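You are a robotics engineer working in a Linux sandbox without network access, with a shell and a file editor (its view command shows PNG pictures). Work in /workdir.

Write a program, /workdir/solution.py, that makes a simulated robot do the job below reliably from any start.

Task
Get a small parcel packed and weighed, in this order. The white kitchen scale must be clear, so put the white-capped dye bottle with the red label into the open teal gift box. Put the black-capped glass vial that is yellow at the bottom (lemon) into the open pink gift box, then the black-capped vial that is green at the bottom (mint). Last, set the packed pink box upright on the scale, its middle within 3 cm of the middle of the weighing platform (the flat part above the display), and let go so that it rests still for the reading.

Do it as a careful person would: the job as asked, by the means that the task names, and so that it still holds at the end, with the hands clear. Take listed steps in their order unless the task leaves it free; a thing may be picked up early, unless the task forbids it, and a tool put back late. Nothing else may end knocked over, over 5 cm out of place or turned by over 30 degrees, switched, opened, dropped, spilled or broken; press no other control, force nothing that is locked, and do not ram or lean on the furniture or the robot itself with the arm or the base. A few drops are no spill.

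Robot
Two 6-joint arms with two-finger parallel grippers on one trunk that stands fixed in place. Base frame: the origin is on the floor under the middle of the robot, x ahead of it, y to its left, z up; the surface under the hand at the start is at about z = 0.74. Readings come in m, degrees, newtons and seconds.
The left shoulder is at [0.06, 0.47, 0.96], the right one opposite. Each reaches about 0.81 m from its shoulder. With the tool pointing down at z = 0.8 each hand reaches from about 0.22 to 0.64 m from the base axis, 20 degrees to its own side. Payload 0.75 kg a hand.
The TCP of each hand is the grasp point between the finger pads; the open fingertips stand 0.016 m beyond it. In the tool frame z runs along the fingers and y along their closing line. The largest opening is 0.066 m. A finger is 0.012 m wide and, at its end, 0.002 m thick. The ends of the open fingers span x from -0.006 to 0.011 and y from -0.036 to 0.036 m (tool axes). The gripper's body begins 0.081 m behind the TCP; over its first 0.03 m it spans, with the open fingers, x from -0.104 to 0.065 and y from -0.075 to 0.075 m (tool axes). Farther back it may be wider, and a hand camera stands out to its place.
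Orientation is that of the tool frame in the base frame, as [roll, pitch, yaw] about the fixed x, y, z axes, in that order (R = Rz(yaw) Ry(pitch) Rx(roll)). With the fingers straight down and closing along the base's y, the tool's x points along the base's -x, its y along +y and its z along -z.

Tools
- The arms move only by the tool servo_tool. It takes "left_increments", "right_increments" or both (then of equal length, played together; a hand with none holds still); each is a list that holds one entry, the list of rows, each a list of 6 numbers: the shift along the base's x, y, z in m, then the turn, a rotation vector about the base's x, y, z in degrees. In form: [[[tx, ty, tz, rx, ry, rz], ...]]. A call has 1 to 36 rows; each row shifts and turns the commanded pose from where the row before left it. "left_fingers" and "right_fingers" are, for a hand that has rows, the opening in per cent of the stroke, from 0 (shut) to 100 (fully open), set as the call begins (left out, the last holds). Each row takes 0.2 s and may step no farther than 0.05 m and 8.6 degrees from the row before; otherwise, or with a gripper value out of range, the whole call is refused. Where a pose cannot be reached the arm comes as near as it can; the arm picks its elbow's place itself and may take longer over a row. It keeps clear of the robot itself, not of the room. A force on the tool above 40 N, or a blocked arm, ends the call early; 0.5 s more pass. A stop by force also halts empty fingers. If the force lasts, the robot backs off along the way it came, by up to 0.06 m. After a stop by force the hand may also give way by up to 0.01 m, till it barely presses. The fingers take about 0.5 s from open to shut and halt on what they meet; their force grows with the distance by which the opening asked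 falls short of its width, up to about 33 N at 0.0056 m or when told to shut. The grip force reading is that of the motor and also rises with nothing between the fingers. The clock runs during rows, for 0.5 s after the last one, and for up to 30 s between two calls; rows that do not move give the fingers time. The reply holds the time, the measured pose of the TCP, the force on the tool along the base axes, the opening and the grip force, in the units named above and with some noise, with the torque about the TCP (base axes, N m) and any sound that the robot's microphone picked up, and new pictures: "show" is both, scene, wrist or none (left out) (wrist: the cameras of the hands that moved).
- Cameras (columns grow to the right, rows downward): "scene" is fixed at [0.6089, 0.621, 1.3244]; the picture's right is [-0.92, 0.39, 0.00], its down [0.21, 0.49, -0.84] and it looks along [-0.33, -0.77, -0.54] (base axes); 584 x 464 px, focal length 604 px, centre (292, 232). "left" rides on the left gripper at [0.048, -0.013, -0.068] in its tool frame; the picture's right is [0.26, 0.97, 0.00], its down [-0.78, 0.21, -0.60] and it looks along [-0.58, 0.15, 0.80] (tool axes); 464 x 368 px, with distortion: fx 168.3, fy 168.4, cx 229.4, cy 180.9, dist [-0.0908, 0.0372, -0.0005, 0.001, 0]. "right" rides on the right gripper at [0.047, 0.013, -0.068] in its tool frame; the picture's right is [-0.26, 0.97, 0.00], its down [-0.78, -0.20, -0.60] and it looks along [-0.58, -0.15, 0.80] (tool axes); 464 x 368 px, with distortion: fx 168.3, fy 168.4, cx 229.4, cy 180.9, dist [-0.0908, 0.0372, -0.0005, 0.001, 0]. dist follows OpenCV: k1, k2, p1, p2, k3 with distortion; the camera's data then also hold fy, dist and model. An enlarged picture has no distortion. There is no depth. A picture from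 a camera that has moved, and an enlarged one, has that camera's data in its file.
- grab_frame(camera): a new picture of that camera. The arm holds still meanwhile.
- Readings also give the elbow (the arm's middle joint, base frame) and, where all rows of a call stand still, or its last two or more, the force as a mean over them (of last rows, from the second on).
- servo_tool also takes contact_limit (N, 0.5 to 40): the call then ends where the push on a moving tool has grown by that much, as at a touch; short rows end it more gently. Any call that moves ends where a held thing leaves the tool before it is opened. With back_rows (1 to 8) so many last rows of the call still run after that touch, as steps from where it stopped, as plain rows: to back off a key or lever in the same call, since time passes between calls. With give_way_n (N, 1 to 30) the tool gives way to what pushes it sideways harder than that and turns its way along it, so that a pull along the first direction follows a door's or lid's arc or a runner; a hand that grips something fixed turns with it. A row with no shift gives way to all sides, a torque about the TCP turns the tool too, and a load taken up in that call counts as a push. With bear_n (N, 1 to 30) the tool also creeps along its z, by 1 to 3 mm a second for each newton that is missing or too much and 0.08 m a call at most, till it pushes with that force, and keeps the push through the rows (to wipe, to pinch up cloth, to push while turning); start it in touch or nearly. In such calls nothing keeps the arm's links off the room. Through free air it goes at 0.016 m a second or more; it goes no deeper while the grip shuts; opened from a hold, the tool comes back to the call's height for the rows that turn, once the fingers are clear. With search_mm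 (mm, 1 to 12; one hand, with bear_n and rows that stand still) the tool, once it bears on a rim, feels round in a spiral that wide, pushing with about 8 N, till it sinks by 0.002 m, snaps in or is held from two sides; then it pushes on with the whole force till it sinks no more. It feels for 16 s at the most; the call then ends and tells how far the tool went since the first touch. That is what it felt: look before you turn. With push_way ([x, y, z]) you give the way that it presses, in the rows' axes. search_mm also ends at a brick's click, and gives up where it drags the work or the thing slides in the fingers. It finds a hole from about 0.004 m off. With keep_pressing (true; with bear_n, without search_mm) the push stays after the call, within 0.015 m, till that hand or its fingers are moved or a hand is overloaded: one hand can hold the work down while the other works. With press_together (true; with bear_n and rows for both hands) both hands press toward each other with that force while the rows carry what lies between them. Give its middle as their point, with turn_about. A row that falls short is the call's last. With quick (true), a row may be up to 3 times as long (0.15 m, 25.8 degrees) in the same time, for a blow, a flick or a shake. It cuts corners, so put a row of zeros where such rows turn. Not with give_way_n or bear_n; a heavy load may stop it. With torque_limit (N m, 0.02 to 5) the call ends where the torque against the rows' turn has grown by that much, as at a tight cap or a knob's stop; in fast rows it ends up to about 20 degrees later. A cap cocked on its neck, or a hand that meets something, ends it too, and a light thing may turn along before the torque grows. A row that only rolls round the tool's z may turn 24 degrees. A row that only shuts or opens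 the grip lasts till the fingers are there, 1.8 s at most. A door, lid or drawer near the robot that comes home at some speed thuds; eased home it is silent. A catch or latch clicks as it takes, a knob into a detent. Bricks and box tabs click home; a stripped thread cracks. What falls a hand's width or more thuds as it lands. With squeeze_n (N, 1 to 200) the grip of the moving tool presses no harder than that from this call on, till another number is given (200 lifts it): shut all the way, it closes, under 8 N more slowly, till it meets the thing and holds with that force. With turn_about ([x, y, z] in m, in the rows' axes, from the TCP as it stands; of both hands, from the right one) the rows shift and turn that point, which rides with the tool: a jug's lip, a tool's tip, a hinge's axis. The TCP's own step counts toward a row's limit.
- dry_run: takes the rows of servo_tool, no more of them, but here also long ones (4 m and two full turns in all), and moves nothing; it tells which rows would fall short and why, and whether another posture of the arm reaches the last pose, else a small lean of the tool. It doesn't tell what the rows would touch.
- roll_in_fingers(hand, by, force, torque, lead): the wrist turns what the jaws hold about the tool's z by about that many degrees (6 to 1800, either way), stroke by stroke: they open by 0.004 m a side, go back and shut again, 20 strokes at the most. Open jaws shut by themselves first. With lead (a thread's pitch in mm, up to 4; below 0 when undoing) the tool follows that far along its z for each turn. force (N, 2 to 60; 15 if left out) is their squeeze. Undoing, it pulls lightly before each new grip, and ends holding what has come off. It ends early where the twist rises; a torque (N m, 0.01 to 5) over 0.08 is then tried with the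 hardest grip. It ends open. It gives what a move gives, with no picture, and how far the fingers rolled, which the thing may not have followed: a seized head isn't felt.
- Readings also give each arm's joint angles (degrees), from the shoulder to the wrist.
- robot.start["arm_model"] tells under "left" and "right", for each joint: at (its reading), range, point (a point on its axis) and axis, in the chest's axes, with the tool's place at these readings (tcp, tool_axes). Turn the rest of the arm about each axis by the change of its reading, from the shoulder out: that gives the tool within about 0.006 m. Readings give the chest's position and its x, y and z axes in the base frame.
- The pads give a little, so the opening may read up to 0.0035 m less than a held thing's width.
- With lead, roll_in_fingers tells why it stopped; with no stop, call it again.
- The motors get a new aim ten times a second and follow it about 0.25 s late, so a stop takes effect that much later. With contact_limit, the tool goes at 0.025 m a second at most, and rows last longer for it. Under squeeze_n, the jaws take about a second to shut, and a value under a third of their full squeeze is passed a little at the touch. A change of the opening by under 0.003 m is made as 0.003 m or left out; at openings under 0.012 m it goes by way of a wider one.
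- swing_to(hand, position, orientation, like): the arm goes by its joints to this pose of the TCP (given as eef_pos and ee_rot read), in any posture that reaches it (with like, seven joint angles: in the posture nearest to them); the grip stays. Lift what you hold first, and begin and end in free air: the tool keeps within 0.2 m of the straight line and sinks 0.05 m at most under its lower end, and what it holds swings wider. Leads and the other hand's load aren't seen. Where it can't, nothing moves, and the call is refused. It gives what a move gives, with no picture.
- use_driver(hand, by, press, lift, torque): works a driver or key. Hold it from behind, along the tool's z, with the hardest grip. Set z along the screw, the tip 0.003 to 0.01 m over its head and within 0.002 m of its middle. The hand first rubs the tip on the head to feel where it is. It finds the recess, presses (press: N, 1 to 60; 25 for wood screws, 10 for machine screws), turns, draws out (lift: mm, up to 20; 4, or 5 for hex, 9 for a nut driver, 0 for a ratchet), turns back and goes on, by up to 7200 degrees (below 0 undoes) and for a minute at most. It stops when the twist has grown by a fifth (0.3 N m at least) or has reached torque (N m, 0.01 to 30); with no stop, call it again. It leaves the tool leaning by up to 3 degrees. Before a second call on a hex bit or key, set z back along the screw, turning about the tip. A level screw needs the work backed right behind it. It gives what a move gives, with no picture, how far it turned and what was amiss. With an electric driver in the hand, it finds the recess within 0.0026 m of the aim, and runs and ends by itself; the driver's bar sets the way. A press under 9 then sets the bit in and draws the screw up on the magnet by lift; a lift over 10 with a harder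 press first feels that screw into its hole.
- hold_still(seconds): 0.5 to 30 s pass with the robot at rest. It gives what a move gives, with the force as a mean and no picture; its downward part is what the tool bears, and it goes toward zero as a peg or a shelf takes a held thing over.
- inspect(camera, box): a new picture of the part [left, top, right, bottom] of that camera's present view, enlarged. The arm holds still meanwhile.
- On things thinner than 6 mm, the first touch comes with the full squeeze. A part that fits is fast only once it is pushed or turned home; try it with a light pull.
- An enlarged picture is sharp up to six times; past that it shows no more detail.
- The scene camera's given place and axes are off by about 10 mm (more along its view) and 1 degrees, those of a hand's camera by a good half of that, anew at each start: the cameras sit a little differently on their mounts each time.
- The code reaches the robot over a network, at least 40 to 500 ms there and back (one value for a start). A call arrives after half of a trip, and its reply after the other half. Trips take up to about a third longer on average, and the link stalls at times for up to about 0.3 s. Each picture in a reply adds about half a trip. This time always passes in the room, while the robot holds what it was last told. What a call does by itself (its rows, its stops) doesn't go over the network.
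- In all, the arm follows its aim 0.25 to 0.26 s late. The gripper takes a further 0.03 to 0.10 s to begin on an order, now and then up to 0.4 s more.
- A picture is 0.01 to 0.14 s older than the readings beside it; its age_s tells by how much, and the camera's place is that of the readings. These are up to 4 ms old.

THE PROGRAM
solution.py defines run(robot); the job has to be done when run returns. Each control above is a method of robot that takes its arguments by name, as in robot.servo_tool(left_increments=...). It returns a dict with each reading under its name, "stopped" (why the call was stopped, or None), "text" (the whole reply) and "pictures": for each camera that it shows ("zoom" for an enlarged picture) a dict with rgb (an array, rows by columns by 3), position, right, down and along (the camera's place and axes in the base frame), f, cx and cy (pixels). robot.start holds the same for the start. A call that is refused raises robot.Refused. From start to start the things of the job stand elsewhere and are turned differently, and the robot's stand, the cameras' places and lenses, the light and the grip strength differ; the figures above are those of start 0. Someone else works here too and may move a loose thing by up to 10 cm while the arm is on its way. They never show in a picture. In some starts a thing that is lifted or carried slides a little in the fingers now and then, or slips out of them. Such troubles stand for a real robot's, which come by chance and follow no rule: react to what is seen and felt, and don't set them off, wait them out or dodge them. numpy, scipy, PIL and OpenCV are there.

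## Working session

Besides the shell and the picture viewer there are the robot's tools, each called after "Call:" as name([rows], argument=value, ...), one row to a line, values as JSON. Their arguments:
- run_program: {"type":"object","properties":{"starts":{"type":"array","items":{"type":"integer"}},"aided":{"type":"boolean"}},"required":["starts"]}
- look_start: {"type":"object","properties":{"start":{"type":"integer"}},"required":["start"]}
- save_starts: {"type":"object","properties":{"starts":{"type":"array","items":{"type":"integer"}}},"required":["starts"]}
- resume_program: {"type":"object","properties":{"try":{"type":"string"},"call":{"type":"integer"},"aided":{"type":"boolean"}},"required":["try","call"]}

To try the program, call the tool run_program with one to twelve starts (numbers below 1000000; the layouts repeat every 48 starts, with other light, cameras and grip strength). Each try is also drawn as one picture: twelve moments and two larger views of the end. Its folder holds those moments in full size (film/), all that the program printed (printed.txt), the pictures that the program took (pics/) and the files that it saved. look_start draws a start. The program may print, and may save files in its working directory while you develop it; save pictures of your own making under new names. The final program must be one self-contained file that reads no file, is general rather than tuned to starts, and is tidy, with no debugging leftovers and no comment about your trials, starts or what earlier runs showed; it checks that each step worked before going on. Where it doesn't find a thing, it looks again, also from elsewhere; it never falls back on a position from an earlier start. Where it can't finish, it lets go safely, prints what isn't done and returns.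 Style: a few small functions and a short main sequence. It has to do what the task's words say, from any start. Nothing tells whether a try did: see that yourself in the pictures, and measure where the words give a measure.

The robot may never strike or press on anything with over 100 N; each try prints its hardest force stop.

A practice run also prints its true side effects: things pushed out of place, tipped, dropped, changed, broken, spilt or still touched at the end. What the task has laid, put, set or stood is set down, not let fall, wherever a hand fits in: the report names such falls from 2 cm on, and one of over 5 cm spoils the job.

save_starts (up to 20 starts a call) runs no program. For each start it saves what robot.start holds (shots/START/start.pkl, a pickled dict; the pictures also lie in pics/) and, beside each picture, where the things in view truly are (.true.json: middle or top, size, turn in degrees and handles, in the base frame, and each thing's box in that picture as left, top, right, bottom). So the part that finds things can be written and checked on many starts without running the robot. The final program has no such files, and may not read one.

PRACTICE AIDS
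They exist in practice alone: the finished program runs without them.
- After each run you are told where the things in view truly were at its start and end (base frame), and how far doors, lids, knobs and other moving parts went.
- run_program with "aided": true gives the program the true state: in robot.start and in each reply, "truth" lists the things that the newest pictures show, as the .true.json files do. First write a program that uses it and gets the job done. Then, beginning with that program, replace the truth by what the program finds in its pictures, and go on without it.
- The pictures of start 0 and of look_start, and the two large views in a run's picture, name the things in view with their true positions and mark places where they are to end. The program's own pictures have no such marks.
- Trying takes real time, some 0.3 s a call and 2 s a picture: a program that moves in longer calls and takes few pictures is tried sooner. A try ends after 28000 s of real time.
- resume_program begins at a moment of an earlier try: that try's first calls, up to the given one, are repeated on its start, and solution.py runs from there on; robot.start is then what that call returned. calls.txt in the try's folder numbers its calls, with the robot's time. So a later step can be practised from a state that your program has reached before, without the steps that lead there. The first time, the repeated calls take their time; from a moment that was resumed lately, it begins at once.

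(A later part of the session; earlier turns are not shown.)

Call:
run_program(starts=[64,72,73,74,75,76,77,78,79,80,81,82], aided=true)

```text
start 64: the program ran to its end; ended at 221 s after 189 calls; force stops 0; side effects: none; picture: runs/017_start64/film.png
truly, at the start (base frame, m): red dye bottle middle [0.408, 0.15, 0.792], turned -90.0 degrees; gift box middle [0.583, 0.135, 0.788], turned 92.0 degrees; lemon scent vial middle [0.53, 0.02, 0.768], turned -90.0 degrees; gift box middle [0.4, -0.112, 0.788], turned -2.0 degrees; mint scent vial middle [0.47, -0.23, 0.768], turned -90.0 degrees; kitchen scale pan top [0.408, 0.15, 0.758], turned -90.0 degrees; red dye lid middle [0.408, 0.15, 0.833], turned to -0.0 degrees (shut 0.0, open 165.0); bottle cap middle [0.408, 0.15, 0.823], turned -90.0 degrees; kitchen scale tare button middle [0.304, 0.095, 0.759], slid to -0.0 (shut 0.0, open 0.002); kitchen scale middle [0.39, 0.15, 0.749], turned -90.0 degrees; vial cap middle [0.53, 0.02, 0.793], turned -90.0 degrees; vial cap middle [0.47, -0.23, 0.793], turned -90.0 degrees
truly, at the end (base frame, m): red dye bottle middle [0.57, 0.14, 0.778], turned -71.0 degrees; gift box middle [0.583, 0.135, 0.788], turned 92.0 degrees; lemon scent vial middle [0.422, 0.156, 0.79], turned 34.0 degrees; gift box middle [0.417, 0.156, 0.806], turned 84.0 degrees; mint scent vial middle [0.385, 0.146, 0.79], turned 16.0 degrees; kitchen scale pan top [0.408, 0.15, 0.758], turned -90.0 degrees; vial cap middle [0.385, 0.146, 0.815], turned 16.0 degrees; vial cap middle [0.422, 0.156, 0.815], turned 34.0 degrees; kitchen scale middle [0.39, 0.15, 0.749], turned -90.0 degrees; kitchen scale tare button middle [0.304, 0.095, 0.759], slid to -0.0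 (shut 0.0, open 0.002); measuring jug middle [0.565, -0.525, 0.812], turned -90.0 degrees; spare cup middle [0.565, -0.36, 0.763], turned -90.0 degrees
truly, parts that move: red dye lid turns from 0 (shut) to 165 (open) degrees: -0 at the start, -0 to -0 on the way, 0 at the end; kitchen scale tare button slides from 0 (shut) to 2 (open) mm: -0 at the start, -0 to -0 on the way, -0 at the end; mould lid turns from 0 (shut) to 172 (open) degrees: -0 at the start, -0 to -0 on the way, -0 at the end
Trying again: the pink box has slipped out
The parcel is packed and stands on the scale.

start 72: the program ran to its end; ended at 175 s after 145 calls; force stops 0; side effects: none; picture: runs/017_start72/film.png
truly, at the start (base frame, m): red dye bottle middle [0.358, 0.1, 0.792], turned -90.0 degrees; gift box middle [0.535, 0.185, 0.788], turned -178.0 degrees; lemon scent vial middle [0.48, -0.03, 0.768], turned -90.0 degrees; gift box middle [0.374, -0.163, 0.788], turned -15.0 degrees; mint scent vial middle [0.42, -0.28, 0.768], turned -90.0 degrees; kitchen scale pan top [0.358, 0.1, 0.758], turned -90.0 degrees; vial cap middle [0.42, -0.28, 0.793], turned -90.0 degrees; red dye lid middle [0.358, 0.1, 0.833], turned to -0.0 degrees (shut 0.0, open 165.0); bottle cap middle [0.358, 0.1, 0.823], turned -90.0 degrees; vial cap middle [0.48, -0.03, 0.793], turned -90.0 degrees; spare cup middle [0.53, -0.31, 0.763], turned -90.0 degrees; kitchen scale tare button middle [0.254, 0.045, 0.759], slid to -0.0 (shut 0.0, open 0.002); kitchen scale middle [0.34, 0.1, 0.749], turned -90.0 degrees; spare cup middle [0.515, -0.41, 0.763], turned -90.0 degrees; stir stick middle [0.59, -0.19, 0.741], turned 70.0 degrees; measuring jug middle [0.515, -0.575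, 0.812], turned -90.0 degrees
truly, at the end (base frame, m): red dye bottle middle [0.518, 0.182, 0.778], turned -51.0 degrees; gift box middle [0.535, 0.185, 0.788], turned -178.0 degrees; lemon scent vial middle [0.396, 0.113, 0.79], turned -118.0 degrees; gift box middle [0.368, 0.107, 0.806], turned -75.0 degrees; mint scent vial middle [0.352, 0.111, 0.79], turned -142.0 degrees; kitchen scale pan top [0.358, 0.1, 0.758], turned -90.0 degrees; vial cap middle [0.352, 0.111, 0.815], turned -142.0 degrees; spare cup middle [0.515, -0.41, 0.763], turned -90.0 degrees; vial cap middle [0.396, 0.113, 0.815], turned -118.0 degrees; measuring jug middle [0.515, -0.575, 0.812], turned -90.0 degrees; spare cup middle [0.53, -0.31, 0.763], turned -90.0 degrees; kitchen scale middle [0.34, 0.1, 0.749], turned -90.0 degrees; red dye lid middle [0.518, 0.182, 0.819], turned to -0.0 degrees (shut 0.0, open 165.0); bottle cap middle [0.518, 0.182, 0.809], turned -51.0 degrees; kitchen scale tare button middle [0.254, 0.045, 0.759], slid to -0.0 (shut 0.0, open 0.002)
truly, parts that move: red dye lid turns from 0 (shut) to 165 (open) degrees: -0 at the start, -0 to 0.1 on the way, -0 at the end; kitchen scale tare button slides from 0 (shut) to 2 (open) mm: -0 at the start, -0 to -0 on the way, -0 at the end; mould lid turns from 0 (shut) to 172 (open) degrees: -0 at the start, -0 to -0 on the way, -0 at the end
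The parcel is packed and stands on the scale.

start 73: the program ran to its end; ended at 235 s after 143 calls; force stops 0; side effects: none; picture: runs/017_start73/film.png
truly, at the start (base frame, m): red dye bottle middle [0.358, 0.15, 0.792], turned -90.0 degrees; gift box middle [0.588, 0.243, 0.788], turned 85.0 degrees; lemon scent vial middle [0.48, 0.02, 0.768], turned -90.0 degrees; gift box middle [0.35, -0.065, 0.788], turned 159.0 degrees; mint scent vial middle [0.42, -0.23, 0.768], turned -90.0 degrees; kitchen scale pan top [0.358, 0.15, 0.758], turned -90.0 degrees; red dye lid middle [0.358, 0.15, 0.833], turned to -0.0 degrees (shut 0.0, open 165.0); bottle cap middle [0.358, 0.15, 0.823], turned -90.0 degrees; kitchen scale middle [0.34, 0.15, 0.749], turned -90.0 degrees; kitchen scale tare button middle [0.254, 0.095, 0.759], slid to -0.0 (shut 0.0, open 0.002); vial cap middle [0.42, -0.23, 0.793], turned -90.0 degrees; vial cap middle [0.48, 0.02, 0.793], turned -90.0 degrees; spare cup middle [0.53, -0.26, 0.763], turned -90.0 degrees; stir stick middle [0.59, -0.14, 0.741], turned 70.0 degrees; spare cup middle [0.515, -0.36, 0.763], turned -90.0 degrees
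truly, at the end (base frame, m): red dye bottle middle [0.573, 0.244, 0.778], turned -50.0 degrees; gift box middle [0.588, 0.243, 0.788], turned 85.0 degrees; lemon scent vial middle [0.361, 0.159, 0.79], turned -40.0 degrees; gift box middle [0.358, 0.15, 0.806], turned 179.0 degrees; mint scent vial middle [0.355, 0.131, 0.79], turned -40.0 degrees; kitchen scale pan top [0.358, 0.15, 0.758], turned -90.0 degrees; vial cap middle [0.361, 0.159, 0.815], turned -40.0 degrees; vial cap middle [0.355, 0.131, 0.815], turned -40.0 degrees; kitchen scale middle [0.34, 0.15, 0.749], turned -90.0 degrees; kitchen scale tare button middle [0.254, 0.095, 0.759], slid to -0.0 (shut 0.0, open 0.002); measuring jug middle [0.515, -0.525, 0.812], turned -90.0 degrees; spare cup middle [0.515, -0.36, 0.763], turned -90.0 degrees; red dye lid middle [0.573, 0.244, 0.819], turned to -0.0 degrees (shut 0.0, open 165.0); bottle cap middle [0.573, 0.244, 0.809], turned -50.0 degrees; spare cup middle [0.53, -0.26, 0.763], turned -90.0 degrees
truly, parts that move: red dye lid turns from 0 (shut) to 165 (open) degrees: -0 at the start, -0 to -0 on the way, -0 at the end; kitchen scale tare button slides from 0 (shut) to 2 (open) mm: -0 at the start, -0 to -0 on the way, -0 at the end; mould lid turns from 0 (shut) to 172 (open) degrees: -0 at the start, -0 to -0 on the way, -0 at the end
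The parcel is packed and stands on the scale.

start 74: the program ran to its end; ended at 172 s after 142 calls; force stops 0; side effects: none; picture: runs/017_start74/film.png
truly, at the start (base frame, m): red dye bottle middle [0.358, 0.15, 0.792], turned -90.0 degrees; gift box middle [0.57, 0.243, 0.788], turned -60.0 degrees; lemon scent vial middle [0.48, 0.02, 0.768], turned -90.0 degrees; gift box middle [0.355, -0.115, 0.788], turned -158.0 degrees; mint scent vial middle [0.42, -0.23, 0.768], turned -90.0 degrees; kitchen scale pan top [0.358, 0.15, 0.758], turned -90.0 degrees; red dye lid middle [0.358, 0.15, 0.833], turned to -0.0 degrees (shut 0.0, open 165.0); bottle cap middle [0.358, 0.15, 0.823], turned -90.0 degrees; vial cap middle [0.42, -0.23, 0.793], turned -90.0 degrees; vial cap middle [0.48, 0.02, 0.793], turned -90.0 degrees; kitchen scale tare button middle [0.254, 0.095, 0.759], slid to -0.0 (shut 0.0, open 0.002); kitchen scale middle [0.34, 0.15, 0.749], turned -90.0 degrees; spare cup middle [0.53, -0.26, 0.763], turned -90.0 degrees
truly, at the end (base frame, m): red dye bottle middle [0.562, 0.252, 0.778], turned -90.0 degrees; gift box middle [0.57, 0.243, 0.788], turned -60.0 degrees; lemon scent vial middle [0.365, 0.148, 0.79], turned -98.0 degrees; gift box middle [0.349, 0.144, 0.806], turned 172.0 degrees; mint scent vial middle [0.324, 0.147, 0.79], turned -120.0 degrees; kitchen scale pan top [0.358, 0.15, 0.758], turned -90.0 degrees; vial cap middle [0.324, 0.147, 0.815], turned -120.0 degrees; vial cap middle [0.365, 0.148, 0.815], turned -98.0 degrees; kitchen scale middle [0.34, 0.15, 0.749], turned -90.0 degrees; measuring jug middle [0.515, -0.525, 0.812], turned -90.0 degrees; kitchen scale tare button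 middle [0.254, 0.095, 0.759], slid to -0.0 (shut 0.0, open 0.002); spare cup middle [0.515, -0.36, 0.763], turned -90.0 degrees; red dye lid middle [0.561, 0.252, 0.819], turned to -0.0 degrees (shut 0.0, open 165.0); bottle cap middle [0.562, 0.252, 0.809], turned -90.0 degrees; spare cup middle [0.53, -0.26, 0.763], turned -90.0 degrees
truly, parts that move: red dye lid turns from 0 (shut) to 165 (open) degrees: -0 at the start, -0 to -0 on the way, -0 at the end; kitchen scale tare button slides from 0 (shut) to 2 (open) mm: -0 at the start, -0 to -0 on the way, -0 at the end; mould lid turns from 0 (shut) to 172 (open) degrees: -0 at the start, -0 to -0 on the way, -0 at the end
The parcel is packed and stands on the scale.

start 75: the program ran to its end; ended at 174 s after 134 calls; force stops 0; side effects: none; picture: runs/017_start75/film.png
truly, at the start (base frame, m): red dye bottle middle [0.358, 0.15, 0.792], turned -90.0 degrees; gift box middle [0.556, 0.189, 0.788], turned -33.0 degrees; lemon scent vial middle [0.48, 0.02, 0.768], turned -90.0 degrees; gift box middle [0.315, -0.049, 0.788], turned 101.0 degrees; mint scent vial middle [0.42, -0.23, 0.768], turned -90.0 degrees; kitchen scale pan top [0.358, 0.15, 0.758], turned -90.0 degrees; red dye lid middle [0.358, 0.15, 0.833], turned to -0.0 degrees (shut 0.0, open 165.0); bottle cap middle [0.358, 0.15, 0.823], turned -90.0 degrees; vial cap middle [0.42, -0.23, 0.793], turned -90.0 degrees; vial cap middle [0.48, 0.02, 0.793], turned -90.0 degrees; kitchen scale middle [0.34, 0.15, 0.749], turned -90.0 degrees; kitchen scale tare button middle [0.254, 0.095, 0.759], slid to -0.0 (shut 0.0, open 0.002); spare cup middle [0.53, -0.26, 0.763], turned -90.0 degrees; stir stick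 middle [0.59, -0.14, 0.741], turned 70.0 degrees; spare cup middle [0.515, -0.36, 0.763], turned -90.0 degrees
truly, at the end (base frame, m): red dye bottle middle [0.545, 0.197, 0.778], turned -81.0 degrees; gift box middle [0.556, 0.189, 0.788], turned -33.0 degrees; lemon scent vial middle [0.367, 0.151, 0.79], turned -131.0 degrees; gift box middle [0.358, 0.154, 0.806], turned 93.0 degrees; mint scent vial middle [0.338, 0.143, 0.79], turned -119.0 degrees; kitchen scale pan top [0.358, 0.15, 0.758], turned -90.0 degrees; vial cap middle [0.338, 0.143, 0.815], turned -119.0 degrees; vial cap middle [0.367, 0.151, 0.815], turned -131.0 degrees; kitchen scale middle [0.34, 0.15, 0.749], turned -90.0 degrees; kitchen scale tare button middle [0.254, 0.095, 0.759], slid to -0.0 (shut 0.0, open 0.002); measuring jug middle [0.515, -0.525, 0.812], turned -90.0 degrees; spare cup middle [0.515, -0.36, 0.763], turned -90.0 degrees; red dye lid middle [0.545, 0.197, 0.819], turned to -0.0 degrees (shut 0.0, open 165.0); bottle cap middle [0.545, 0.197, 0.809], turned -81.0 degrees
truly, parts that move: red dye lid turns from 0 (shut) to 165 (open) degrees: -0 at the start, -0 to 0.2 on the way, -0 at the end; kitchen scale tare button slides from 0 (shut) to 2 (open) mm: -0 at the start, -0 to -0 on the way, -0 at the end; mould lid turns from 0 (shut) to 172 (open) degrees: -0 at the start, -0 to -0 on the way, -0 at the end
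The parcel is packed and stands on the scale.

start 76: the program ran to its end; ended at 194 s after 139 calls; force stops 0; side effects: none; picture: runs/017_start76/film.png
truly, at the start (base frame, m): red dye bottle middle [0.408, 0.15, 0.792], turned -90.0 degrees; gift box middle [0.608, 0.2, 0.788], turned 104.0 degrees; lemon scent vial middle [0.53, 0.02, 0.768], turned -90.0 degrees; gift box middle [0.323, -0.129, 0.788], turned -74.0 degrees; mint scent vial middle [0.47, -0.23, 0.768], turned -90.0 degrees; kitchen scale pan top [0.408, 0.15, 0.758], turned -90.0 degrees; red dye lid middle [0.408, 0.15, 0.833], turned to -0.0 degrees (shut 0.0, open 165.0); bottle cap middle [0.408, 0.15, 0.823], turned -90.0 degrees; kitchen scale tare button middle [0.304, 0.095, 0.759], slid to -0.0 (shut 0.0, open 0.002); kitchen scale middle [0.39, 0.15, 0.749], turned -90.0 degrees; vial cap middle [0.53, 0.02, 0.793], turned -90.0 degrees; vial cap middle [0.47, -0.23, 0.793], turned -90.0 degrees
truly, at the end (base frame, m): red dye bottle middle [0.621, 0.193, 0.778], turned -100.0 degrees; gift box middle [0.608, 0.2, 0.788], turned 104.0 degrees; lemon scent vial middle [0.41, 0.136, 0.79], turned -68.0 degrees; gift box middle [0.414, 0.144, 0.806], turned -5.0 degrees; mint scent vial middle [0.417, 0.176, 0.79], turned -30.0 degrees; kitchen scale pan top [0.408, 0.15, 0.758], turned -90.0 degrees; vial cap middle [0.417, 0.176, 0.815], turned -30.0 degrees; vial cap middle [0.41, 0.136, 0.815], turned -68.0 degrees; kitchen scale middle [0.39, 0.15, 0.749], turned -90.0 degrees; kitchen scale tare button middle [0.304, 0.095, 0.759], slid to -0.0 (shut 0.0, open 0.002); measuring jug middle [0.565, -0.525, 0.812], turned -90.0 degrees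; spare cup middle [0.565, -0.36, 0.763], turned -90.0 degrees
truly, parts that move: red dye lid turns from 0 (shut) to 165 (open) degrees: -0 at the start, -0 to 0.2 on the way, -0 at the end; kitchen scale tare button slides from 0 (shut) to 2 (open) mm: -0 at the start, -0 to -0 on the way, -0 at the end; mould lid turns from 0 (shut) to 172 (open) degrees: -0 at the start, -0 to -0 on the way, -0 at the end
The parcel is packed and stands on the scale.

start 77: the program ran to its end; ended at 226 s after 165 calls; force stops 0; side effects: none; picture: runs/017_start77/film.png
truly, at the start (base frame, m): red dye bottle middle [0.358, 0.15, 0.792], turned -90.0 degrees; gift box middle [0.563, 0.156, 0.788], turned -161.0 degrees; lemon scent vial middle [0.48, 0.02, 0.768], turned -90.0 degrees; gift box middle [0.278, -0.095, 0.788], turned 91.0 degrees; mint scent vial middle [0.42, -0.23, 0.768], turned -90.0 degrees; kitchen scale pan top [0.358, 0.15, 0.758], turned -90.0 degrees; red dye lid middle [0.358, 0.15, 0.833], turned to -0.0 degrees (shut 0.0, open 165.0); bottle cap middle [0.358, 0.15, 0.823], turned -90.0 degrees; kitchen scale tare button middle [0.254, 0.095, 0.759], slid to -0.0 (shut 0.0, open 0.002); kitchen scale middle [0.34, 0.15, 0.749], turned -90.0 degrees; vial cap middle [0.42, -0.23, 0.793], turned -90.0 degrees; vial cap middle [0.48, 0.02, 0.793], turned -90.0 degrees; spare cup middle [0.53, -0.26, 0.763], turned -90.0 degrees
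truly, at the end (base frame, m): red dye bottle middle [0.559, 0.173, 0.778], turned -130.0 degrees; gift box middle [0.563, 0.156, 0.788], turned -161.0 degrees; lemon scent vial middle [0.36, 0.159, 0.772], turned -171.0 degrees; gift box middle [0.368, 0.158, 0.806], turned 101.0 degrees; mint scent vial middle [0.393, 0.164, 0.79], turned -89.0 degrees; kitchen scale pan top [0.358, 0.15, 0.758], turned -90.0 degrees; vial cap middle [0.356, 0.183, 0.771], turned -171.0 degrees; vial cap middle [0.393, 0.164, 0.815], turned -89.0 degrees; kitchen scale middle [0.34, 0.15, 0.749], turned -90.0 degrees; kitchen scale tare button middle [0.254, 0.095, 0.759], slid to -0.0 (shut 0.0, open 0.002); measuring jug middle [0.515, -0.525, 0.812], turned -90.0 degrees; spare cup middle [0.515, -0.36, 0.763], turned -90.0 degrees; spare cup middle [0.53, -0.26, 0.763], turned -90.0 degrees
truly, parts that move: red dye lid turns from 0 (shut) to 165 (open) degrees: -0 at the start, -0 to -0 on the way, -0 at the end; kitchen scale tare button slides from 0 (shut) to 2 (open) mm: -0 at the start, -0 to -0 on the way, -0 at the end; mould lid turns from 0 (shut) to 172 (open) degrees: -0 at the start, -0 to -0 on the way, -0 at the end
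Trying again: the lemon vial has slipped out
The parcel is packed and stands on the scale.

start 78: the program ran to its end; ended at 174 s after 142 calls; force stops 0; side effects: none; picture: runs/017_start78/film.png
truly, at the start (base frame, m): red dye bottle middle [0.358, 0.15, 0.792], turned -90.0 degrees; gift box middle [0.556, 0.206, 0.788], turned -62.0 degrees; lemon scent vial middle [0.48, 0.02, 0.768], turned -90.0 degrees; gift box middle [0.34, -0.081, 0.788], turned 53.0 degrees; mint scent vial middle [0.42, -0.23, 0.768], turned -90.0 degrees; kitchen scale pan top [0.358, 0.15, 0.758], turned -90.0 degrees; red dye lid middle [0.358, 0.15, 0.833], turned to -0.0 degrees (shut 0.0, open 165.0); bottle cap middle [0.358, 0.15, 0.823], turned -90.0 degrees; kitchen scale middle [0.34, 0.15, 0.749], turned -90.0 degrees; kitchen scale tare button middle [0.254, 0.095, 0.759], slid to -0.0 (shut 0.0, open 0.002); vial cap middle [0.48, 0.02, 0.793], turned -90.0 degrees; vial cap middle [0.42, -0.23, 0.793], turned -90.0 degrees
truly, at the end (base frame, m): red dye bottle middle [0.549, 0.219, 0.778], turned -100.0 degrees; gift box middle [0.556, 0.206, 0.788], turned -62.0 degrees; lemon scent vial middle [0.362, 0.148, 0.79], turned -129.0 degrees; gift box middle [0.36, 0.149, 0.806], turned 3.0 degrees; mint scent vial middle [0.331, 0.146, 0.79], turned -119.0 degrees; kitchen scale pan top [0.358, 0.15, 0.758], turned -90.0 degrees; vial cap middle [0.331, 0.146, 0.815], turned -119.0 degrees; vial cap middle [0.362, 0.148, 0.815], turned -129.0 degrees; kitchen scale middle [0.34, 0.15, 0.749], turned -90.0 degrees; kitchen scale tare button middle [0.254, 0.095, 0.759], slid to -0.0 (shut 0.0, open 0.002); measuring jug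 middle [0.515, -0.525, 0.812], turned -90.0 degrees; spare cup middle [0.515, -0.36, 0.763], turned -90.0 degrees; red dye lid middle [0.549, 0.219, 0.819], turned to 0.0 degrees (shut 0.0, open 165.0); bottle cap middle [0.549, 0.219, 0.809], turned -100.0 degrees; spare cup middle [0.53, -0.26, 0.763], turned -90.0 degrees
truly, parts that move: red dye lid turns from 0 (shut) to 165 (open) degrees: -0 at the start, -0 to 0.1 on the way, 0 at the end; kitchen scale tare button slides from 0 (shut) to 2 (open) mm: -0 at the start, -0 to -0 on the way, -0 at the end; mould lid turns from 0 (shut) to 172 (open) degrees: -0 at the start, -0 to -0 on the way, -0 at the end
The parcel is packed and stands on the scale.

start 79: the program ran to its end; ended at 252 s after 153 calls; force stops 0; side effects: none; picture: runs/017_start79/film.png
truly, at the start (base frame, m): red dye bottle middle [0.358, 0.2, 0.792], turned -90.0 degrees; gift box middle [0.588, 0.191, 0.788], turned -94.0 degrees; lemon scent vial middle [0.48, 0.07, 0.768], turned -90.0 degrees; gift box middle [0.321, -0.061, 0.788], turned -10.0 degrees; mint scent vial middle [0.42, -0.18, 0.768], turned -90.0 degrees; kitchen scale pan top [0.358, 0.2, 0.758], turned -90.0 degrees; red dye lid middle [0.358, 0.2, 0.833], turned to -0.0 degrees (shut 0.0, open 165.0); bottle cap middle [0.358, 0.2, 0.823], turned -90.0 degrees; kitchen scale tare button middle [0.254, 0.145, 0.759], slid to -0.0 (shut 0.0, open 0.002); vial cap middle [0.42, -0.18, 0.793], turned -90.0 degrees; kitchen scale middle [0.34, 0.2, 0.749], turned -90.0 degrees; vial cap middle [0.48, 0.07, 0.793], turned -90.0 degrees; spare cup middle [0.53, -0.21, 0.763], turned -90.0 degrees; spare cup middle [0.515,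 -0.31, 0.763], turned -90.0 degrees; stir stick middle [0.59, -0.09, 0.741], turned 70.0 degrees
truly, at the end (base frame, m): red dye bottle middle [0.573, 0.19, 0.778], turned -31.0 degrees; gift box middle [0.588, 0.191, 0.788], turned -94.0 degrees; lemon scent vial middle [0.353, 0.206, 0.79], turned -130.0 degrees; gift box middle [0.359, 0.2, 0.806], turned 12.0 degrees; mint scent vial middle [0.377, 0.175, 0.79], turned -16.0 degrees; kitchen scale pan top [0.358, 0.2, 0.758], turned -90.0 degrees; vial cap middle [0.353, 0.206, 0.815], turned -130.0 degrees; vial cap middle [0.377, 0.175, 0.815], turned -16.0 degrees; kitchen scale middle [0.34, 0.2, 0.749], turned -90.0 degrees; kitchen scale tare button middle [0.254, 0.145, 0.759], slid to -0.0 (shut 0.0, open 0.002); measuring jug middle [0.515, -0.475, 0.812], turned -90.0 degrees; spare cup middle [0.515, -0.31, 0.763], turned -90.0 degrees
truly, parts that move: red dye lid turns from 0 (shut) to 165 (open) degrees: -0 at the start, -0 to -0 on the way, -0 at the end; kitchen scale tare button slides from 0 (shut) to 2 (open) mm: -0 at the start, -0 to -0 on the way, -0 at the end; mould lid turns from 0 (shut) to 172 (open) degrees: -0 at the start, -0 to -0 on the way, -0 at the end
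Trying again: the mint vial has slipped out
The parcel is packed and stands on the scale.

start 80: the program ran to its end; ended at 234 s after 184 calls; force stops 0; side effects: lemon scent was dropped, not set down; picture: runs/017_start80/film.png
truly, at the start (base frame, m): red dye bottle middle [0.358, 0.15, 0.792], turned -90.0 degrees; gift box middle [0.555, 0.188, 0.788], turned 70.0 degrees; lemon scent vial middle [0.48, 0.02, 0.768], turned -90.0 degrees; gift box middle [0.314, -0.105, 0.788], turned -60.0 degrees; mint scent vial middle [0.42, -0.23, 0.768], turned -90.0 degrees; kitchen scale pan top [0.358, 0.15, 0.758], turned -90.0 degrees; red dye lid middle [0.358, 0.15, 0.833], turned to -0.0 degrees (shut 0.0, open 165.0); bottle cap middle [0.358, 0.15, 0.823], turned -90.0 degrees; kitchen scale middle [0.34, 0.15, 0.749], turned -90.0 degrees; kitchen scale tare button middle [0.254, 0.095, 0.759], slid to -0.0 (shut 0.0, open 0.002); vial cap middle [0.48, 0.02, 0.793], turned -90.0 degrees; vial cap middle [0.42, -0.23, 0.793], turned -90.0 degrees; spare cup middle [0.53, -0.26, 0.763], turned -90.0 degrees
truly, at the end (base frame, m): red dye bottle middle [0.54, 0.189, 0.778], turned -61.0 degrees; gift box middle [0.555, 0.188, 0.788], turned 70.0 degrees; lemon scent vial middle [0.392, 0.175, 0.772], turned 140.0 degrees; gift box middle [0.357, 0.142, 0.806], turned -90.0 degrees; mint scent vial middle [0.34, 0.144, 0.79], turned -110.0 degrees; kitchen scale pan top [0.358, 0.15, 0.758], turned -90.0 degrees; vial cap middle [0.34, 0.144, 0.815], turned -110.0 degrees; vial cap middle [0.408, 0.194, 0.772], turned 140.0 degrees; kitchen scale middle [0.34, 0.15, 0.749], turned -90.0 degrees; measuring jug middle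 [0.515, -0.525, 0.812], turned -90.0 degrees; kitchen scale tare button middle [0.254, 0.095, 0.759], slid to -0.0 (shut 0.0, open 0.002); spare cup middle [0.515, -0.36, 0.763], turned -90.0 degrees; spare cup middle [0.53, -0.26, 0.763], turned -90.0 degrees; red dye lid middle [0.54, 0.189, 0.819], turned to -0.0 degrees (shut 0.0, open 165.0); bottle cap middle [0.54, 0.189, 0.809], turned -61.0 degrees
truly, parts that move: red dye lid turns from 0 (shut) to 165 (open) degrees: -0 at the start, -0 to -0 on the way, -0 at the end; kitchen scale tare button slides from 0 (shut) to 2 (open) mm: -0 at the start, -0 to -0 on the way, -0 at the end; mould lid turns from 0 (shut) to 172 (open) degrees: -0 at the start, -0 to -0 on the way, -0 at the end
Trying again: the lemon vial has slipped out
The parcel is packed and stands on the scale.

start 81: the program ran to its end; ended at 188 s after 154 calls; force stops 0; side effects: none; picture: runs/017_start81/film.png
truly, at the start (base frame, m): red dye bottle middle [0.358, 0.15, 0.792], turned -90.0 degrees; gift box middle [0.556, 0.169, 0.788], turned -77.0 degrees; lemon scent vial middle [0.48, 0.02, 0.768], turned -90.0 degrees; gift box middle [0.269, -0.122, 0.788], turned -148.0 degrees; mint scent vial middle [0.42, -0.23, 0.768], turned -90.0 degrees; kitchen scale pan top [0.358, 0.15, 0.758], turned -90.0 degrees; red dye lid middle [0.358, 0.15, 0.833], turned to -0.0 degrees (shut 0.0, open 165.0); bottle cap middle [0.358, 0.15, 0.823], turned -90.0 degrees; measuring jug middle [0.515, -0.525, 0.812], turned -90.0 degrees; kitchen scale middle [0.34, 0.15, 0.749], turned -90.0 degrees; kitchen scale tare button middle [0.254, 0.095, 0.759], slid to -0.0 (shut 0.0, open 0.002); vial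 cap middle [0.48, 0.02, 0.793], turned -90.0 degrees; spare cup middle [0.515, -0.36, 0.763], turned -90.0 degrees; vial cap middle [0.42, -0.23, 0.793], turned -90.0 degrees; lamp head middle [0.754, -0.53, 1.025], turned to 0.2 degrees (shut 0.0, open 45.0); spare cup middle [0.53, -0.26, 0.763], turned -90.0 degrees
truly, at the end (base frame, m): red dye bottle middle [0.567, 0.16, 0.778], turned -99.0 degrees; gift box middle [0.556, 0.169, 0.788], turned -77.0 degrees; lemon scent vial middle [0.364, 0.162, 0.79], turned -131.0 degrees; gift box middle [0.358, 0.153, 0.806], turned -169.0 degrees; mint scent vial middle [0.329, 0.143, 0.79], turned -79.0 degrees; kitchen scale pan top [0.358, 0.15, 0.758], turned -90.0 degrees; vial cap middle [0.329, 0.143, 0.815], turned -79.0 degrees; vial cap middle [0.364, 0.162, 0.815], turned -131.0 degrees; kitchen scale middle [0.34, 0.15, 0.749], turned -90.0 degrees; measuring jug middle [0.515, -0.525, 0.812], turned -90.0 degrees; kitchen scale tare button middle [0.254, 0.095, 0.759], slid to -0.0 (shut 0.0, open 0.002); spare cup middle [0.515, -0.36, 0.763], turned -90.0 degrees; spare cup middle [0.53, -0.26, 0.763], turned -90.0 degrees
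truly, parts that move: red dye lid turns from 0 (shut) to 165 (open) degrees: -0 at the start, -0 to -0 on the way, -0 at the end; kitchen scale tare button slides from 0 (shut) to 2 (open) mm: -0 at the start, -0 to -0 on the way, -0 at the end; lamp head turns from 0 (shut) to 45 (open) degrees: 0.2 at the start, 0.2 to 0.2 on the way, 0.2 at the end; mould lid turns from 0 (shut) to 172 (open) degrees: -0 at the start, -0 to -0 on the way, -0 at the end
Trying again: the mint vial has slipped out
The parcel is packed and stands on the scale.

start 82: the program ran to its end; ended at 169 s after 131 calls; force stops 0; side effects: none; picture: runs/017_start82/film.png
truly, at the start (base frame, m): red dye bottle middle [0.358, 0.1, 0.792], turned -90.0 degrees; gift box middle [0.576, 0.162, 0.788], turned 133.0 degrees; lemon scent vial middle [0.48, -0.03, 0.768], turned -90.0 degrees; gift box middle [0.287, -0.109, 0.788], turned -104.0 degrees; mint scent vial middle [0.42, -0.28, 0.768], turned -90.0 degrees; kitchen scale pan top [0.358, 0.1, 0.758], turned -90.0 degrees; red dye lid middle [0.358, 0.1, 0.833], turned to -0.0 degrees (shut 0.0, open 165.0); bottle cap middle [0.358, 0.1, 0.823], turned -90.0 degrees; kitchen scale middle [0.34, 0.1, 0.749], turned -90.0 degrees; kitchen scale tare button middle [0.254, 0.045, 0.759], slid to -0.0 (shut 0.0, open 0.002); vial cap middle [0.48, -0.03, 0.793], turned -90.0 degrees; vial cap middle [0.42, -0.28, 0.793], turned -90.0 degrees; spare cup middle [0.53, -0.31, 0.763], turned -90.0 degrees; stir stick middle [0.59, -0.19, 0.741], turned 70.0 degrees; spare cup middle [0.515, -0.41, 0.763], turned -90.0 degrees
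truly, at the end (base frame, m): red dye bottle middle [0.562, 0.168, 0.778], turned -82.0 degrees; gift box middle [0.576, 0.162, 0.788], turned 133.0 degrees; lemon scent vial middle [0.358, 0.137, 0.79], turned -45.0 degrees; gift box middle [0.357, 0.101, 0.806], turned -85.0 degrees; mint scent vial middle [0.359, 0.084, 0.79], turned -21.0 degrees; kitchen scale pan top [0.358, 0.1, 0.758], turned -90.0 degrees; vial cap middle [0.358, 0.137, 0.815], turned -45.0 degrees; vial cap middle [0.359, 0.084, 0.815], turned -21.0 degrees; spare cup middle [0.515, -0.41, 0.763], turned -90.0 degrees; kitchen scale middle [0.34, 0.1, 0.749], turned -90.0 degrees; measuring jug middle [0.515, -0.575, 0.812], turned -90.0 degrees; kitchen scale tare button middle [0.254, 0.045, 0.759], slid to -0.0 (shut 0.0, open 0.002); spare cup middle [0.53, -0.31, 0.763], turned -90.0 degrees
truly, parts that move: red dye lid turns from 0 (shut) to 165 (open) degrees: -0 at the start, -0 to 0.5 on the way, -0 at the end; kitchen scale tare button slides from 0 (shut) to 2 (open) mm: -0 at the start, -0 to -0 on the way, -0 at the end; mould lid turns from 0 (shut) to 172 (open) degrees: -0 at the start, -0 to -0 on the way, -0 at the end
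The parcel is packed and stands on the scale.
```

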